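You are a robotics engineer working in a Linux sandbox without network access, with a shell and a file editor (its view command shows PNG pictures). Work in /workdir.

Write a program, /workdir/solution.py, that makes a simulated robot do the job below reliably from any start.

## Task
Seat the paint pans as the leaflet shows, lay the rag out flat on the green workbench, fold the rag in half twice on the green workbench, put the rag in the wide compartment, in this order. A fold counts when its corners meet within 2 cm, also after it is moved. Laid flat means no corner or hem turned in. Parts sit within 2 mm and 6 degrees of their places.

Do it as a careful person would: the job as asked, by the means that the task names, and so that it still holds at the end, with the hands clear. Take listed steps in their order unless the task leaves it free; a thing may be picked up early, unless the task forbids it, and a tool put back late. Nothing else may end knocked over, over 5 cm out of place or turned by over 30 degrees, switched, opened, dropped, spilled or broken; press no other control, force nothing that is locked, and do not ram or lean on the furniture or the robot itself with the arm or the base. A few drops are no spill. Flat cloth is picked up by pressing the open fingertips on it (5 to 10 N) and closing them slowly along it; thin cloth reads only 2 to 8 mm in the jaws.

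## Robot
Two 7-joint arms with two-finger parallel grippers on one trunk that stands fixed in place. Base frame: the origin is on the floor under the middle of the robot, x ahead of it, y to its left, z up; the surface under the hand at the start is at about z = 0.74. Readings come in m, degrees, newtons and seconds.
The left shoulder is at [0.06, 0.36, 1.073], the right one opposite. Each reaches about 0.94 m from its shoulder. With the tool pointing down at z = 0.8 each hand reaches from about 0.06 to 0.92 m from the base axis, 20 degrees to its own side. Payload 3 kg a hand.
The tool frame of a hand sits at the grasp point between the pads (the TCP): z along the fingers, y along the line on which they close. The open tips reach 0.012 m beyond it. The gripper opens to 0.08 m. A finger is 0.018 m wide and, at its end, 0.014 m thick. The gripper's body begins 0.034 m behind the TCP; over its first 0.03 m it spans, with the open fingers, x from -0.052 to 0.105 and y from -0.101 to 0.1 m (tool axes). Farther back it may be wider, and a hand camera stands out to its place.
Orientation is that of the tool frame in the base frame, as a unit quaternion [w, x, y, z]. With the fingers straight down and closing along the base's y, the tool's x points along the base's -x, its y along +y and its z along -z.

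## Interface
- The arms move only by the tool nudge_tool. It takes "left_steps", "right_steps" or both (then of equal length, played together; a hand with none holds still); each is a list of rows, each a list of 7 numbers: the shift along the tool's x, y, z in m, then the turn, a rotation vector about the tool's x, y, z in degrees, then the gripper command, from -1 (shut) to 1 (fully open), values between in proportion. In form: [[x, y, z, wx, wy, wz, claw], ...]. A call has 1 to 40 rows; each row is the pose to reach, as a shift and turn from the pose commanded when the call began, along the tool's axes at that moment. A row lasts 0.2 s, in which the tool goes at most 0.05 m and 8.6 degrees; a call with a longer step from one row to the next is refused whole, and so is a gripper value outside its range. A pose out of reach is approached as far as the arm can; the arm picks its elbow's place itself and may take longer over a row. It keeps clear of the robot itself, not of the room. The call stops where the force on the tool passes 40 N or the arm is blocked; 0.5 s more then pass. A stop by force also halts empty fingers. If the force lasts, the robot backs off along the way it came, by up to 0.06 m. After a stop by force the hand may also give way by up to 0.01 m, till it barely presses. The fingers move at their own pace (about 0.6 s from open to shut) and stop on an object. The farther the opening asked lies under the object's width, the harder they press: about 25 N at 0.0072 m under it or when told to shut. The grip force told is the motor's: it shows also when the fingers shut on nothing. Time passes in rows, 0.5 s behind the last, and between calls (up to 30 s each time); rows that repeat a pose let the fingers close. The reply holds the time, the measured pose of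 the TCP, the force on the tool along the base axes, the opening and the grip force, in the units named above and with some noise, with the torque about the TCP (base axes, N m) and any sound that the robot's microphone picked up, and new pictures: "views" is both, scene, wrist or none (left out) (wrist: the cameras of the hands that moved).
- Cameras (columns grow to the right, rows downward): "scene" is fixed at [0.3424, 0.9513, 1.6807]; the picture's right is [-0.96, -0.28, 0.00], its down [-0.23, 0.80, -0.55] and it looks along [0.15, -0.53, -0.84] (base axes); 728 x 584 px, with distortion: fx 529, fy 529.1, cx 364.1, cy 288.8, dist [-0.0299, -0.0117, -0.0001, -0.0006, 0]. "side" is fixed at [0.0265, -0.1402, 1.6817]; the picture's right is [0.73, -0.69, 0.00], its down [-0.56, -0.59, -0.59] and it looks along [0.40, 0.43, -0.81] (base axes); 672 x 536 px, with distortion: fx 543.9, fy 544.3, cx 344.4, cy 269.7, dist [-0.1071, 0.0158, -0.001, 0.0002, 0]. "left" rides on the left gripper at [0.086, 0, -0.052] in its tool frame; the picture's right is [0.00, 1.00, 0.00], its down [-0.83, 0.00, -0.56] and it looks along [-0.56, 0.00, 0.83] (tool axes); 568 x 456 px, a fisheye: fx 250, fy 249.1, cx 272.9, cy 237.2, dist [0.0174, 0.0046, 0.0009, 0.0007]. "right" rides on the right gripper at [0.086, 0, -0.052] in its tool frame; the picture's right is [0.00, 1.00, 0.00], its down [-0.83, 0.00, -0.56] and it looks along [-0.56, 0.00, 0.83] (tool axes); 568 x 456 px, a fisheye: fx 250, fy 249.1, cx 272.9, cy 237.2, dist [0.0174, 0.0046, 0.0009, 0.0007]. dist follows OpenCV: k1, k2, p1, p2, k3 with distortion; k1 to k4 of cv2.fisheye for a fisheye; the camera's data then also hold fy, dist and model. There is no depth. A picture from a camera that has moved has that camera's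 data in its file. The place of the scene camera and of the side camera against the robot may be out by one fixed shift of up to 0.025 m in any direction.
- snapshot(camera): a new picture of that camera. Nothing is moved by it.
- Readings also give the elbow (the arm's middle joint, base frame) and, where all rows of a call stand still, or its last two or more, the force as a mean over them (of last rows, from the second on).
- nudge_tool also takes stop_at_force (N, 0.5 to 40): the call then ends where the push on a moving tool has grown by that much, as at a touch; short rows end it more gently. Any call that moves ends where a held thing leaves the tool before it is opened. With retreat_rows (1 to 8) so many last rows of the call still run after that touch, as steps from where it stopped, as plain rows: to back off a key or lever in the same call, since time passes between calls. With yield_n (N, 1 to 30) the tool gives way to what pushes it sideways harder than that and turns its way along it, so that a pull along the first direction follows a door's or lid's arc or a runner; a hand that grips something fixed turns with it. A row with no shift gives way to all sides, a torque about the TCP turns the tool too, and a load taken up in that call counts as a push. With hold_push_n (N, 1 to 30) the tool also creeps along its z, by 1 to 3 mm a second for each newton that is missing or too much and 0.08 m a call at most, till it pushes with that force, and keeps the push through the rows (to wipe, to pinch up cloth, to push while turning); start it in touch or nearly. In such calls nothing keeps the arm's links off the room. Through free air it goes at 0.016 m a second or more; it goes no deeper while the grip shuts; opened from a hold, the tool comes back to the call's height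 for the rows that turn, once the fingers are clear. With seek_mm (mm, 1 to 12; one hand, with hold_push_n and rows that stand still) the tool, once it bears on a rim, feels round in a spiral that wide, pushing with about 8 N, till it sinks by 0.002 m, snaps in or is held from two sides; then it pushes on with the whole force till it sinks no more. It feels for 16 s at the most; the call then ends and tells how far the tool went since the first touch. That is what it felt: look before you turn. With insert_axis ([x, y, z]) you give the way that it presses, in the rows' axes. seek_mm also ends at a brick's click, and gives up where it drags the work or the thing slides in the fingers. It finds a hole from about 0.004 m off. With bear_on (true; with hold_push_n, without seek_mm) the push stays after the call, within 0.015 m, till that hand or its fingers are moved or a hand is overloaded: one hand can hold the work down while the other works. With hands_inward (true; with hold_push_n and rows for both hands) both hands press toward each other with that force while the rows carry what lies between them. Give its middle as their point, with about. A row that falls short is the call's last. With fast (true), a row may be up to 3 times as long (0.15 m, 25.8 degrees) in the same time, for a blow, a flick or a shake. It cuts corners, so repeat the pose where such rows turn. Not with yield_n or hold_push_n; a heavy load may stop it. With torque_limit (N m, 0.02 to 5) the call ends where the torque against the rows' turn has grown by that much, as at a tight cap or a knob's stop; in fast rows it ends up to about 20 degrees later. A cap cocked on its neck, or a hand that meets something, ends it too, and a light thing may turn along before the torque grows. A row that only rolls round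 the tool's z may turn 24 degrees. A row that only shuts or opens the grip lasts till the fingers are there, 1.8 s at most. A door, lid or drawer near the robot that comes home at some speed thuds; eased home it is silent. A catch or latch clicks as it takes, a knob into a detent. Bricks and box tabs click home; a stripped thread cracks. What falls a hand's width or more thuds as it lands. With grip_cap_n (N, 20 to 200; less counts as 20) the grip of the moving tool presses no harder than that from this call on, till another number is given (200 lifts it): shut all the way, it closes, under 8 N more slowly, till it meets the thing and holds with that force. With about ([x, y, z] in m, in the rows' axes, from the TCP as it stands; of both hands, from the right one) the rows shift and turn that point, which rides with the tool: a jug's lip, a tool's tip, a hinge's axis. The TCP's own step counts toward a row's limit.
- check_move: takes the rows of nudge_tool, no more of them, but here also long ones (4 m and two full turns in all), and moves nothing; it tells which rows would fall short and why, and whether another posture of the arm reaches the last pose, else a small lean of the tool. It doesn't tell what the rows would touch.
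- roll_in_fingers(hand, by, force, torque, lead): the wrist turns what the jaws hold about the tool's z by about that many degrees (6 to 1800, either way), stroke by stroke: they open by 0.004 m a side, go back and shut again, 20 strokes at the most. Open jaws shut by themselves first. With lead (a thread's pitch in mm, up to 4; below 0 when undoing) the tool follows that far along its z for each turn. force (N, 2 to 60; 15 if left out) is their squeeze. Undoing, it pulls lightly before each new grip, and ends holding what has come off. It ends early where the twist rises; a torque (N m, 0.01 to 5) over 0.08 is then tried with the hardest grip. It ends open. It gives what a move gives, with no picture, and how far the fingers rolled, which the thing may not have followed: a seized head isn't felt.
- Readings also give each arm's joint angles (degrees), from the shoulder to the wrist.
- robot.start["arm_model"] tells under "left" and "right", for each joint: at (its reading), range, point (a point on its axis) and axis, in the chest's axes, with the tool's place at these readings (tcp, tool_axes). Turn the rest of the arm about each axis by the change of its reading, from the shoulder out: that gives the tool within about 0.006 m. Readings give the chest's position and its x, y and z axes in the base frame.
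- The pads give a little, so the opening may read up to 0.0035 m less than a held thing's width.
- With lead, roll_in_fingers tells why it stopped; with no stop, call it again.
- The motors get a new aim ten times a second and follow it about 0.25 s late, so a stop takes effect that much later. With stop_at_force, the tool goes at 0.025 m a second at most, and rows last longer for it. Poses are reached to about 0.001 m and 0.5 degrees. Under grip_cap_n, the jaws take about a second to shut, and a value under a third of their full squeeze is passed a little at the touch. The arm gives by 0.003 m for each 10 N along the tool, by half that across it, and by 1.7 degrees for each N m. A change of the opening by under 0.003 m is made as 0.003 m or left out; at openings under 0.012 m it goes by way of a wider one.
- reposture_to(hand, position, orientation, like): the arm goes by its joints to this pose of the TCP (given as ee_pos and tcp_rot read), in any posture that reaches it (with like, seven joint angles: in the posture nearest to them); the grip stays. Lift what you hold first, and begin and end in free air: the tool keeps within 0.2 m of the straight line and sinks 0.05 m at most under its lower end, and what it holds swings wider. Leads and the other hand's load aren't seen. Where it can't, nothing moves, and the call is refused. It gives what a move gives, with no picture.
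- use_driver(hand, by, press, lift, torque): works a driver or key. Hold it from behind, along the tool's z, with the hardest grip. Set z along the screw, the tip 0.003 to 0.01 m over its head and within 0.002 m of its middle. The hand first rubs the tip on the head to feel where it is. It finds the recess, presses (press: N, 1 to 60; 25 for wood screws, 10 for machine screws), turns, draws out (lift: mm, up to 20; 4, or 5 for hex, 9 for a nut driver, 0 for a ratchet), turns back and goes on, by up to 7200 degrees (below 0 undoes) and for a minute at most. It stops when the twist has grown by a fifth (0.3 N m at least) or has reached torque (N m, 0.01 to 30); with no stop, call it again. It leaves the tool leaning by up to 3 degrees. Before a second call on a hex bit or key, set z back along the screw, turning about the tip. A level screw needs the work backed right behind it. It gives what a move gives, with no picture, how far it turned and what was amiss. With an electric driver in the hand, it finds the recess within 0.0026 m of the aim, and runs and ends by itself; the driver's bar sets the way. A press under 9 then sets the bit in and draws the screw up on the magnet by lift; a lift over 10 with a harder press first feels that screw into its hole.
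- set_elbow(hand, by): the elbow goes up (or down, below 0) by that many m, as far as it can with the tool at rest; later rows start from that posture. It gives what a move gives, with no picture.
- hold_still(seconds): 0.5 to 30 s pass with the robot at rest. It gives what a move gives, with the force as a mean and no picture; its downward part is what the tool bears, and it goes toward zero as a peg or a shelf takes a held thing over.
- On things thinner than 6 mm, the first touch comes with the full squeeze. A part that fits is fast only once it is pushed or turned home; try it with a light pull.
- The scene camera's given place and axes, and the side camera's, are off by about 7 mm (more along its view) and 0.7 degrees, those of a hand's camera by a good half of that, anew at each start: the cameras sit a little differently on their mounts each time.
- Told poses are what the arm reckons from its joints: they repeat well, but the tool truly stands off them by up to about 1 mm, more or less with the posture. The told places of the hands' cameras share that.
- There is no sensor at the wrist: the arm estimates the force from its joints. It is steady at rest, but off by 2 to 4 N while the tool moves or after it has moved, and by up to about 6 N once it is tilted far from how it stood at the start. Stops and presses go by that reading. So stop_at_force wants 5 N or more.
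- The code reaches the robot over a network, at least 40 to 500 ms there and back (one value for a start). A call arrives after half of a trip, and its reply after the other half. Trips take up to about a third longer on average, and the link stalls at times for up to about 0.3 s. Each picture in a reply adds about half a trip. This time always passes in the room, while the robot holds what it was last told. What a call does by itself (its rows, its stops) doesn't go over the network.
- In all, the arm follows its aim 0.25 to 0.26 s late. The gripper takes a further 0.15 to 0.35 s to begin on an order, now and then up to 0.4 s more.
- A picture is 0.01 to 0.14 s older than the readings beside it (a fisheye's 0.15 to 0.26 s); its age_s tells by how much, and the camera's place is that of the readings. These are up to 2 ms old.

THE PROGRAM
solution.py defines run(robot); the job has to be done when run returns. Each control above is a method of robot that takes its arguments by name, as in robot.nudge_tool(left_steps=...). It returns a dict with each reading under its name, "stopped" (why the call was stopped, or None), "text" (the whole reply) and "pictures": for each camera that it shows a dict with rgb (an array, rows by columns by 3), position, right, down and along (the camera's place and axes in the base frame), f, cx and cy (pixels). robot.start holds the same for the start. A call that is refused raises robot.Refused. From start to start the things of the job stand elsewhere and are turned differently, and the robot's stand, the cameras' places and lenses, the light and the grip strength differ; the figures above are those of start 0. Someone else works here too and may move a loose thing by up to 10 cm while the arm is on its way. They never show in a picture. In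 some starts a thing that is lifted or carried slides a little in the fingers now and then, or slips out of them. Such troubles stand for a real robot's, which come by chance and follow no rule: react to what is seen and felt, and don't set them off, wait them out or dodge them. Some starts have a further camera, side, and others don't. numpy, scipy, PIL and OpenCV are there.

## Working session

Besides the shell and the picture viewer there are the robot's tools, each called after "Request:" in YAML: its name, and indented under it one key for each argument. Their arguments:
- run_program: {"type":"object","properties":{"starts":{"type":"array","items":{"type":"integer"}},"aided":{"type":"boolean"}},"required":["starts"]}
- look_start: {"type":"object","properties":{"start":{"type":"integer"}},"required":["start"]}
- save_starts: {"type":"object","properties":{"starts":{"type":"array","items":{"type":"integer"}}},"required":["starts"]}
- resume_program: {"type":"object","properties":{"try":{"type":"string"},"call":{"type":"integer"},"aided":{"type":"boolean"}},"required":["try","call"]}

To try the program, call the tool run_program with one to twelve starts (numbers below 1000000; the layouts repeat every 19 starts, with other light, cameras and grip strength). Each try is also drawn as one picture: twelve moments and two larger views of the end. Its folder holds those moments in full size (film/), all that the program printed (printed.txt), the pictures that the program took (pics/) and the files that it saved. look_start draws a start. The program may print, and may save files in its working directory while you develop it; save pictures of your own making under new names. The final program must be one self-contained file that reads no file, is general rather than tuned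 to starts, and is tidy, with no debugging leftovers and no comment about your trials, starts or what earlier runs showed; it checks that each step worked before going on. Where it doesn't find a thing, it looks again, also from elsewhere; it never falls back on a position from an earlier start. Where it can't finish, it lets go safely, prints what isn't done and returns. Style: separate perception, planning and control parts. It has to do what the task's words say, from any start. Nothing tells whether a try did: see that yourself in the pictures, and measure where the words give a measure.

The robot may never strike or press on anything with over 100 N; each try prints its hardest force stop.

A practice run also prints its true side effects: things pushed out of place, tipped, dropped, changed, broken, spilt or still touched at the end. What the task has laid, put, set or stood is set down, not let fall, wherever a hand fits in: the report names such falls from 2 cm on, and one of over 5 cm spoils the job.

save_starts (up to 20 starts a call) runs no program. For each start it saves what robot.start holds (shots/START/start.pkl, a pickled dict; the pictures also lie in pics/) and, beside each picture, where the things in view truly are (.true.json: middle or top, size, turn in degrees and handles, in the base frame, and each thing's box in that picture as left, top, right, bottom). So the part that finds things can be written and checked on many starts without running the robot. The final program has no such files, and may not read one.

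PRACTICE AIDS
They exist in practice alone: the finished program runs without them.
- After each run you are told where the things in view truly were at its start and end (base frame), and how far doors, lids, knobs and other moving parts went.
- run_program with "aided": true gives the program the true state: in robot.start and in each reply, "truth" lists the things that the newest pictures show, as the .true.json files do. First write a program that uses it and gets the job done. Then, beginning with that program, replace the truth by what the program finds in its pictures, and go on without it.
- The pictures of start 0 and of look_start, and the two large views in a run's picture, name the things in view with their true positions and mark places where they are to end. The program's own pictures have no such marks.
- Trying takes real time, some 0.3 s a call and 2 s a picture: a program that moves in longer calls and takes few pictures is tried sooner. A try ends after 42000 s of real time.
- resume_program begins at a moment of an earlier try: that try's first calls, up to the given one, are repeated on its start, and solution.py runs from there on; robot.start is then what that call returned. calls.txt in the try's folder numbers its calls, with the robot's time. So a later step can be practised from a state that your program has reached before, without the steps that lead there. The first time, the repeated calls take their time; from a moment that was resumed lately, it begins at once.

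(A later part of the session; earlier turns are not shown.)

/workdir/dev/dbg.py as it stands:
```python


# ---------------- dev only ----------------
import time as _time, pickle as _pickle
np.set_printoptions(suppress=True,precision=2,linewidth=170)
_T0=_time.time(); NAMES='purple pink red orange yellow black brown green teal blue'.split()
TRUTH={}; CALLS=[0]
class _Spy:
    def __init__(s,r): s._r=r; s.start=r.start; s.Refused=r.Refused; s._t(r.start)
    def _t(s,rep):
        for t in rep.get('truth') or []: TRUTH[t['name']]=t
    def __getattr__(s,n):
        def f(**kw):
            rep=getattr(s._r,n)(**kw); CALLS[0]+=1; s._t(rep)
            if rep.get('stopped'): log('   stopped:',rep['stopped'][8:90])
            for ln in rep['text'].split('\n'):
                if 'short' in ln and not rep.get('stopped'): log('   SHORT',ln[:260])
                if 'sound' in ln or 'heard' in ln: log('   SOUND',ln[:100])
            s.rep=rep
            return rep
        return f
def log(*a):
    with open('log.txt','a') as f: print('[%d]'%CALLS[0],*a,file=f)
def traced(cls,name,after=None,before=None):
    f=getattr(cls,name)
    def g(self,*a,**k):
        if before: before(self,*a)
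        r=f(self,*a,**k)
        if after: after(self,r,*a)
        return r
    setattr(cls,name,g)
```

```bash
cd /workdir && ls && wc -l src/*.py dev/*.py && cat build.sh && ls runs 2>/dev/null | tail -5
```

```text
build.sh
corners.py
crop.py
dev
last.py
lefts.py
looks.py
montage.py
pics
runs
shots
show.py
solution.py
src
start0
v
    57 src/a_head.py
   125 src/b_geometry.py
    86 src/c_view.py
   231 src/d_paint.py
   202 src/e_rag.py
   166 src/g_plan_paint.py
   215 src/h_plan_rag.py
   150 src/i_plan_fold.py
   118 src/k_arms.py
   293 src/m_pans.py
   179 src/n_rag.py
   181 src/o_rag_work.py
    35 src/z_job.py
    20 dev/b1.py
   180 dev/base0.py
    15 dev/cal_test.py
    78 dev/cam0.py
    31 dev/dbg.py
    16 dev/e1.py
    12 dev/e2.py
    25 dev/e3.py
    25 dev/ears.py
    12 dev/flat_data.py
    31 dev/hooks_pan.py
    61 dev/hooks_rag.py
    23 dev/lib.py
     6 dev/p1.py
    17 dev/p2.py
    17 dev/plan_test.py
    12 dev/q1.py
     5 dev/q2.py
     6 dev/q3.py
     7 dev/q4.py
     5 dev/q5.py
     5 dev/r1.py
    21 dev/r2.py
    23 dev/ragdraw.py
     5 dev/t1.py
    13 dev/t2.py
     4 dev/t3.py
     5 dev/x1.py
    14 dev/x2.py
    33 dev/x3.py
    30 dev/x4.py
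    11 dev/x_common.py
    35 dev/x_fold.py
    96 dev/x_q.py
  2937 total
#!/bin/bash
# ./build.sh            -> final solution.py ;  ./build.sh dev/x.py -> with dev hooks
cd /workdir; if [ -z "$1" ]; then cat src/*.py > solution.py; else cat src/*.py dev/dbg.py "$@" > solution.py; fi; python -c "import ast;ast.parse(open('solution.py').read())"
048_start3
048_start32
048_start5
048_start8
048_start9
```

```bash
cd /workdir && cat src/a_head.py src/b_geometry.py src/c_view.py src/e_rag.py
```

```text
"""Seats the paint pans, then lays out, folds and stows the rag.

Parts: geometry, perception, planning, control, and the job that ties them together.
Lengths are in metres, angles in degrees, and places in the base frame unless said otherwise.
"""
from dataclasses import dataclass, replace
from itertools import permutations, product

import cv2
import numpy as np
from scipy import ndimage
from scipy.optimize import least_squares, linear_sum_assignment
from scipy.spatial.transform import Rotation

# The robot.
SIDES = {"left": 1, "right": -1}
BENCH_GUESS = 0.74
MAX_OPENING = 0.08
TIP_REACH = 0.012
WRIST_LENGTH = 0.207
FINGER_WIDTH = 0.018
FINGER_PROFILE = ((0.0, 0.014), (0.015, 0.014), (0.031, 0.026), (0.046, 0.026))  # height, thickness
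BODY_SPANS = (((-0.052, 0.035), (-0.101, 0.101)), ((0.035, 0.105), (-0.045, 0.045)))  # x, y
CAMERA_PLACE = np.array([0.086, 0.0, -0.052])
CAMERA_AXIS = np.array([-0.563, 0.0, 0.826])

# A pan, in a frame on the middle of its top face with x along its length.
PAN_SIZE = np.array([0.046, 0.028, 0.014])
PAINT_HALF = np.array([0.02125, 0.0123])

# The paint set, in the frame of the tray: on its top face, amid the swatches, x toward the leaflet.
# Each well lies behind the swatch of its colour; they are listed in the leaflet's order.
SWATCH_HALF = np.array([0.0061, 0.0128])
SWATCHES = np.array([[x, 0.034 * k, 0.0] for x in (0.051, -0.051) for k in range(-2, 3)])
WELLS = SWATCHES + [0.0348, 0.0001, 0.0]
WELL_HALF = np.array([0.0236, 0.0146])
TRAY_LOW, TRAY_HIGH = np.array([-0.084, -0.089]), np.array([0.144, 0.089])
BENCH_LEVEL, BOARD_LEVEL, FLOOR_LEVEL, RIM_LEVEL = -0.0205, -0.0115, -0.0055, 0.0125
COMPARTMENT_MIDDLE = np.array([0.030, 0.2105, FLOOR_LEVEL])
COMPARTMENT_HALF = np.array([0.113, 0.112])
BOARD = (np.array([-0.227, -0.1325, BENCH_LEVEL]), np.array([0.163, 0.3675, BOARD_LEVEL]))
BOX = (np.array([-0.0925, -0.0975, BOARD_LEVEL]), np.array([0.1525, 0.3325, RIM_LEVEL]))
LEAFLET = (np.array([0.205, -0.128, BENCH_LEVEL]), np.array([0.45, 0.36, 0.2]))
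RAIL_WIDTH, RAIL_LEVEL, WALL = 0.012, 0.0005, 0.009

# The rag.
RAG_SIDE = 0.315
RAG_THICKNESS = 0.00125
LOOSE_LAYER = 0.002


class Unfinished(Exception):
    """A step could not be done."""


class Setback(Exception):
    """The rag has come out of shape or out of the fingers, and has to be laid out anew."""


# ======================================================================================
# Geometry
# ======================================================================================

UP = np.array([0.0, 0.0, 1.0])


def length(vector):
    return float(np.linalg.norm(vector))


def unit(vector):
    return np.asarray(vector, float) / (length(vector) + 1e-12)


def heading(vector):
    return float(np.degrees(np.arctan2(vector[1], vector[0])))


def toward(angle):
    return np.array([np.cos(np.radians(angle)), np.sin(np.radians(angle))])


def square_to(vector):
    return np.array([-vector[1], vector[0]])


def crossing(first, second):
    """Where two lines meet, each given by a point and a direction."""
    steps = np.linalg.lstsq(np.transpose([first[1], -second[1]]), second[0] - first[0], rcond=None)[0]
    return first[0] + steps[0] * first[1]


def at_height(point, z):
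    return np.array([point[0], point[1], z])


def wrapped(angle, middle=0.0, period=360.0):
    """The angle, changed by whole periods, that lies nearest to middle."""
    return (angle - middle + period / 2) % period - period / 2 + middle


def turned(rotation_vector):
    return Rotation.from_rotvec(rotation_vector, degrees=True).as_matrix()


@dataclass(frozen=True)
class Frame:
    """A place and three axes, which are the columns of a matrix."""
    origin: np.ndarray
    axes: np.ndarray

    @staticmethod
    def level(origin, yaw):
        return Frame(np.asarray(origin, float), turned(UP * yaw))

    @property
    def yaw(self):
        return heading(self.axes[:, 0])

    @property
    def tilt(self):
        return float(np.degrees(np.arccos(min(1.0, abs(self.axes[2, 2])))))

    def to_base(self, points):
        return self.origin + np.asarray(points) @ self.axes.T

    def to_local(self, points):
        return (np.asarray(points) - self.origin) @ self.axes

    def moved(self, shift, turn=(0.0, 0.0, 0.0)):
        """This frame shifted and turned along its own axes."""
        return Frame(self.to_base(shift), self.axes @ turned(turn))

    def carrying(self, other):
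        return Frame(self.to_base(other.origin), self.axes @ other.axes)

    def inverse(self):
        return Frame(-self.origin @ self.axes, self.axes.T)


@dataclass(frozen=True)
class Pose:
    """A pose of a hand. At yaw 0 it closes along y and its camera looks along x.

    The yaw is not wrapped, so it also tells which way round the wrist has turned. The lean is
    a level vector: the direction in which the top of the hand leans, and by how many degrees.
    An opening of None leaves the fingers as they are.
    """
    position: np.ndarray
    yaw: float
    lean: tuple = (0.0, 0.0)
    opening: float = None

    @staticmethod
    def of(frame, near_yaw, opening=None):
        back = -frame.axes[:, 2]
        lean = unit(back[:2]) * frame.tilt
        upright = turned([lean[1], -lean[0], 0.0]) @ frame.axes
        return Pose(frame.origin, wrapped(heading(-upright[:, 0]), near_yaw), lean, opening)

    @property
    def frame(self):
        upright = turned(UP * self.yaw) @ np.diag([-1.0, 1.0, -1.0])
        return Frame(np.asarray(self.position, float), turned([-self.lean[1], self.lean[0], 0.0]) @ upright)

    def shifted(self, shift):
        return replace(self, position=self.position + np.asarray(shift))

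    def backed(self, distance):
        return self.shifted(-distance * self.frame.axes[:, 2])

    def at(self, z):
        return replace(self, position=at_height(self.position, z))

    def opened(self, opening):
        return replace(self, opening=opening)

    def blend(self, other, share):
        def mix(a, b):
            return np.asarray(a) + (np.asarray(b) - np.asarray(a)) * share
        return Pose(mix(self.position, other.position), float(mix(self.yaw, other.yaw)),
                    mix(self.lean, other.lean), other.opening)


# ======================================================================================
# Perception: pictures
# ======================================================================================

class Mount:
    """How far a camera sits off its told pose: a shift and a turn along its own axes."""

    def __init__(self):
        self.error = np.zeros(6)


class View:
    """A picture from a hand's fisheye camera, with the means to relate it to places."""

    def __init__(self, picture, mount):
        self.rgb = np.asarray(picture["rgb"], np.float32)
        left, _, right = np.linalg.svd(np.array([picture[key] for key in ("right", "down", "along")], float).T)
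        self.told = Frame(np.array(picture["position"], float), left @ right)
        self.focal = np.array([picture["f"], picture.get("fy", picture["f"])])
        self.middle = np.array([picture["cx"], picture["cy"]])
        self.lens = np.array([*picture.get("dist", [0.0] * 4)[3::-1], 1.0])
        self.mount = mount

    @property
    def camera(self):
        return self.told.moved(self.mount.error[:3], self.mount.error[3:])

    def project(self, points):
        local = self.camera.to_local(points)
        radius = np.hypot(local[..., 0], local[..., 1]) + 1e-12
        angle = np.arctan2(radius, local[..., 2])
        spread = angle * np.polyval(self.lens, angle ** 2) / radius
        return local[..., :2] * spread[..., None] * self.focal + self.middle

    def rays(self, pixels):
        flat = (np.asarray(pixels, float) - self.middle) / self.focal
        radius = np.linalg.norm(flat, axis=-1, keepdims=True) + 1e-12
        angle = radius
        for _ in range(5):
            angle = radius / np.polyval(self.lens, angle ** 2)
        return np.concatenate([flat * np.sin(angle) / radius, np.cos(angle)], -1) @ self.camera.axes.T

    def on_plane(self, pixels, frame):
        """Where the rays of these pixels meet the frame's xy plane, in that frame."""
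        eye, rays = frame.to_local(self.camera.origin), self.rays(pixels) @ frame.axes
        return eye - rays * (eye[2] / rays[..., 2:])

    def colours(self, points):
        pixels = self.project(points).astype(np.float32)
        rows = pixels.reshape(-1, pixels.shape[-2], 2)
        colours = cv2.remap(self.rgb, rows[..., 0], rows[..., 1], cv2.INTER_CUBIC)
        return np.maximum(colours, 0.0).reshape(*pixels.shape[:-1], 3)

    def shows(self, points):
        """Whether the points lie within the picture and above the gripper's body in it."""
        pixels = self.project(points)
        local = self.camera.to_local(points)
        height, width = self.rgb.shape[:2]
        return ((pixels > 2).all(-1) & (pixels < [width - 3, height - 3]).all(-1)
                & (np.linalg.norm((pixels - self.middle) / self.focal, axis=-1) < 1.1)
                & (local[..., 1] < 0.85 * local[..., 2]))


class Grid:
    """A level raster: its rows run along x and its columns along y."""

    def __init__(self, middle, half, z, step):
        self.step, self.z = step, z
        self.corner = np.asarray(middle[:2], float) - half
        self.shape = tuple(np.round(2 * np.broadcast_to(half, 2) / step).astype(int))

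    def points(self):
        return self.place(np.moveaxis(np.indices(self.shape), 0, -1))

    def place(self, cells):
        flat = self.corner + np.asarray(cells, float) * self.step
        return np.concatenate([flat, np.full(flat.shape[:-1] + (1,), self.z)], -1)

    def cell(self, points):
        return (np.asarray(points)[..., :2] - self.corner) / self.step

    def read(self, image, points):
        cells = np.moveaxis(self.cell(points), -1, 0)
        return ndimage.map_coordinates(image.astype(np.float32), cells.reshape(2, -1), order=1).reshape(cells.shape[1:])


# ======================================================================================
# Perception: the bench and the rag
# ======================================================================================

@dataclass(frozen=True)
class Area:
    """A level rectangle, between two corners in a frame."""
    frame: Frame
    low: np.ndarray
    high: np.ndarray

    @property
    def z(self):
        return float(self.frame.origin[2])

    def place(self, x, y):
        return self.frame.to_base([x, y, 0.0])

    def edge(self, from_front):
        """A frame on the right-hand edge, with y pointing inward."""
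        return self.frame.moved([self.low[0] + from_front, self.low[1], 0.0])

    def holds(self, points, margin=0.0):
        local = self.frame.to_local(points)[..., :2]
        return ((local > self.low + margin) & (local < self.high - margin)).all(-1)


def warmth(image):
    """Below zero for the green bench, above zero for cream cloth and wood."""
    return (2 * image[..., 0] - image[..., 1] - image[..., 2]) / (image.sum(-1) + 10)


def paleness(image):
    """Higher for cream cloth than for wood."""
    return 2.5 * image[..., 2] / (image.sum(-1) + 10)


def disc(radius):
    return cv2.getStructuringElement(cv2.MORPH_ELLIPSE, (2 * radius + 1,) * 2)


def largest_patch(mask):
    labels, count = ndimage.label(mask)
    return labels == 1 + np.bincount(labels.ravel(), minlength=2)[1:].argmax() if count else mask


def find_bench(view, board):
    """The free part of the bench's top beside the paint board, or None."""
    frame = board.moved([0.0, BOARD[0][1], BENCH_LEVEL])
    grid = Grid(frame.to_base([0.0, -0.3, 0.0]), 0.55, frame.origin[2], 0.003)
    points = grid.points()
    local = frame.to_local(points)
    image = view.colours(points)
    seen = view.shows(points) & (local[..., 1] < 0)
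    hue = cv2.GaussianBlur(image / (image.sum(-1, keepdims=True) + 10), (0, 0), 1.0)
    beside = hue[seen & (abs(local[..., :2] - [0.0, -0.2]) < 0.17).all(-1)]
    if not len(beside):
        return None
    greenness = beside[:, 1] - beside[:, 0]
    top = np.median(beside[greenness >= np.percentile(greenness, 60)], axis=0)
    green = (seen & (np.linalg.norm(hue - top, axis=-1) < 0.04)).astype(np.uint8)
    green = largest_patch(cv2.morphologyEx(green, cv2.MORPH_OPEN, disc(3)) > 0)
    if green.sum() * grid.step ** 2 < 0.1:
        return None
    return Area(frame, np.percentile(local[green, :2], 0.3, axis=0), np.array([local[green, 0].max(), 0.0]))


@dataclass(frozen=True)
class Corner:
    """A point of the rag's outline, with the directions in which its two sides leave it.

    Its trust, from 0 to 1, tells how much it looks like a true corner that lies open.
    """
    point: np.ndarray
    sides: np.ndarray
    trust: float

    @property
    def inward(self):
        return unit(self.sides.sum(0))

    @property
    def angle(self):
        return float(np.degrees(np.arccos(np.clip(self.sides[0] @ self.sides[1], -1, 1))))


class Cloth:
    """The rag as one picture from above shows it, laid onto a level just over the area that it lies on."""

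    STEP = 0.001

    def __init__(self, view, area, layers=1, tone=warmth):
        self.area = area
        self.grid = Grid(view.camera.origin, 0.4, area.z + layers * LOOSE_LAYER, self.STEP)
        points = self.grid.points()
        image = view.colours(points)
        local = view.camera.to_local(points)
        seen = view.shows(points) & (local[..., 1] < 0.3 * local[..., 2]) & area.holds(points, 0.004)
        tones, shade = cv2.GaussianBlur(tone(image), (0, 0), 1.0), image[..., 0]
        ground = seen & (tones <= np.percentile(tones[seen], 35))
        lift = tones - np.median(tones[ground])
        mask = (seen & ((lift > 0.115) | (lift > 0.05) & (shade > 1.6 * np.median(shade[ground])))).astype(np.uint8)
        mask = largest_patch(cv2.morphologyEx(mask, cv2.MORPH_OPEN, disc(2)) > 0).astype(np.uint8)
        self.mask = self._sharpened(mask, shade, seen)
        red = (image[..., 0] - image[..., 1]) / (image.sum(-1) + 10)
        self.stripes = self.mask & (red > 0.085)
        self.size = float(self.mask.sum()) * self.STEP ** 2
        self.cut_off = bool((cv2.dilate(self.mask.astype(np.uint8), disc(3)).astype(bool) & ~seen).any())
        outlines = cv2.findContours(self.mask.astype(np.uint8), cv2.RETR_EXTERNAL, cv2.CHAIN_APPROX_NONE)[0]
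        self.outline = self._resampled(max(outlines, key=len)[:, 0, ::-1]) if self.size > 0.002 else None

    @property
    def middle(self):
        return self.grid.place(ndimage.center_of_mass(self.mask))[:2]

    @staticmethod
    def _sharpened(mask, shade, seen):
        """Mends the notches of paint stains, and puts the edge midway between cloth and bench."""
        def local_mean(weights, spread):
            weights = weights.astype(np.float32)
            return cv2.GaussianBlur(shade * weights, (0, 0), spread) / (cv2.GaussianBlur(weights, (0, 0), spread) + 1e-6)

        hull = cv2.morphologyEx(mask, cv2.MORPH_CLOSE, disc(18))
        core, near = cv2.erode(mask, disc(3)) > 0, cv2.dilate(hull, disc(3)) > 0
        cloth, bench = local_mean(core, 12), local_mean(seen & ~near, 12)
        mask = core | (near & seen & (shade > bench + 0.42 * (cloth - bench)))
        return ndimage.binary_fill_holes(largest_patch(cv2.morphologyEx(mask.astype(np.uint8), cv2.MORPH_OPEN, disc(1)) > 0))

    def _resampled(self, cells):
        """The outline as points a step apart."""
        points = ndimage.gaussian_filter1d(self.grid.place(cells)[:, :2], 1.5, axis=0, mode="wrap")
        way = np.concatenate([[0.0], np.cumsum(np.linalg.norm(np.diff(points, axis=0), axis=1))])
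        return np.transpose([np.interp(np.arange(0, way[-1], self.STEP), way, values) for values in points.T])

    def corners(self):
        """The places where the outline juts out."""
        ahead, behind = (np.roll(self.outline, shift, axis=0) - self.outline for shift in (-28, 28))
        sharpness = (ahead * behind).sum(1) / np.linalg.norm(ahead, axis=1) / np.linalg.norm(behind, axis=1)
        juts = self.grid.read(self.mask, self.outline + (ahead + behind) / 4) > 0.5
        sharpness = np.where(juts, sharpness, -1.0)
        peaks = (sharpness == ndimage.maximum_filter1d(sharpness, 41, mode="wrap")) & (sharpness > -0.75)
        return [self._corner(index) for index in np.flatnonzero(peaks)]

    def _corner(self, index):
        middles, sides, bends = [], [], []
        for way in (1, -1):
            run = self.outline.take(index + way * np.arange(5, 46), axis=0, mode="wrap")
            _, spreads, axes = np.linalg.svd(run - run.mean(0))
            middles.append(run.mean(0))
            sides.append(axes[0] * np.sign(axes[0] @ (run[-1] - run[0])))
            bends.append(spreads[1] / np.sqrt(len(run)))
        point = self.outline[index]
        tip = crossing(*zip(middles, sides))
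        blunt = length(tip - point)
        corner = Corner(tip if blunt < 0.006 else point, np.array(sides), 0.0)
        square = np.exp(-(max(0.0, corner.angle - 92, 0.5 * (84 - corner.angle)) / 16) ** 2)
        crisp = np.exp(-(max(bends) / 0.003) ** 2 - (max(0.0, blunt - 0.003) / 0.008) ** 2)
        stripe = max(self._stripe_along(corner.point, a, b) for a, b in (sides, sides[::-1]))
        return replace(corner, trust=float(square * crisp * (0.35 + 0.65 * stripe)))

    def _stripe_along(self, point, side, other):
        """How fully a stripe runs beside this side of a corner, as it does along a hem."""
        across = unit(other - (other @ side) * side)
        spots = (point + np.linspace(0.012, 0.045, 12)[:, None, None] * side
                 + np.linspace(0.006, 0.05, 45)[:, None] * across)
        red = self.grid.read(self.stripes, spots) > 0.5
        return float((red[:, 8:32].any(1) & ~red[:, :4].any(1)).mean())

    def box(self):
        """The corners of the least rectangle round the rag."""
        return cv2.boxPoints(cv2.minAreaRect((self.outline * 1000).astype(np.float32))).astype(float) / 1000

    def quad(self):
        """Where the four sides of the outline would meet, in turn, judged by their stretches near each corner."""
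        box, points = self.box(), []
        for k, corner in enumerate(box):
            lines = []
            for neighbour in (box[k - 1], box[(k + 1) % 4]):
                along = unit(neighbour - corner)
                local = (self.outline - corner) @ np.transpose([along, square_to(along)])
                run = local[(local[:, 0] > 0.024) & (local[:, 0] < 0.075) & (abs(local[:, 1]) < 0.024)]
                slope, offset = np.polyfit(*run.T, 1) if len(run) > 20 else (0.0, 0.0)
                lines.append((corner + offset * square_to(along), along + slope * square_to(along)))
            points.append(crossing(*lines))
        return np.array(points)

    def frame(self, near_yaw):
        """A frame on the ground in the middle of the rag, along its sides."""
        box = self.box()
        return Frame.level(at_height(box.mean(0), self.area.z), wrapped(heading(box[1] - box[0]), near_yaw, 90))

    def reach(self, frame):
        """How far the cloth extends from a frame on it along its y, across a band."""
        places = np.meshgrid(np.linspace(-0.035, 0.035, 25), np.arange(0.0, RAG_SIDE, self.STEP), [0.0])
        covered = self.grid.read(self.mask, frame.to_base(np.stack(places, -1)[:, :, 0]))
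        return float(np.median(covered.sum(0)) - 0.5) * self.STEP

    def gaps(self, points):
        """How far points lie from the outline."""
        return np.linalg.norm(np.asarray(points)[:, None] - self.outline, axis=-1).min(1)
```

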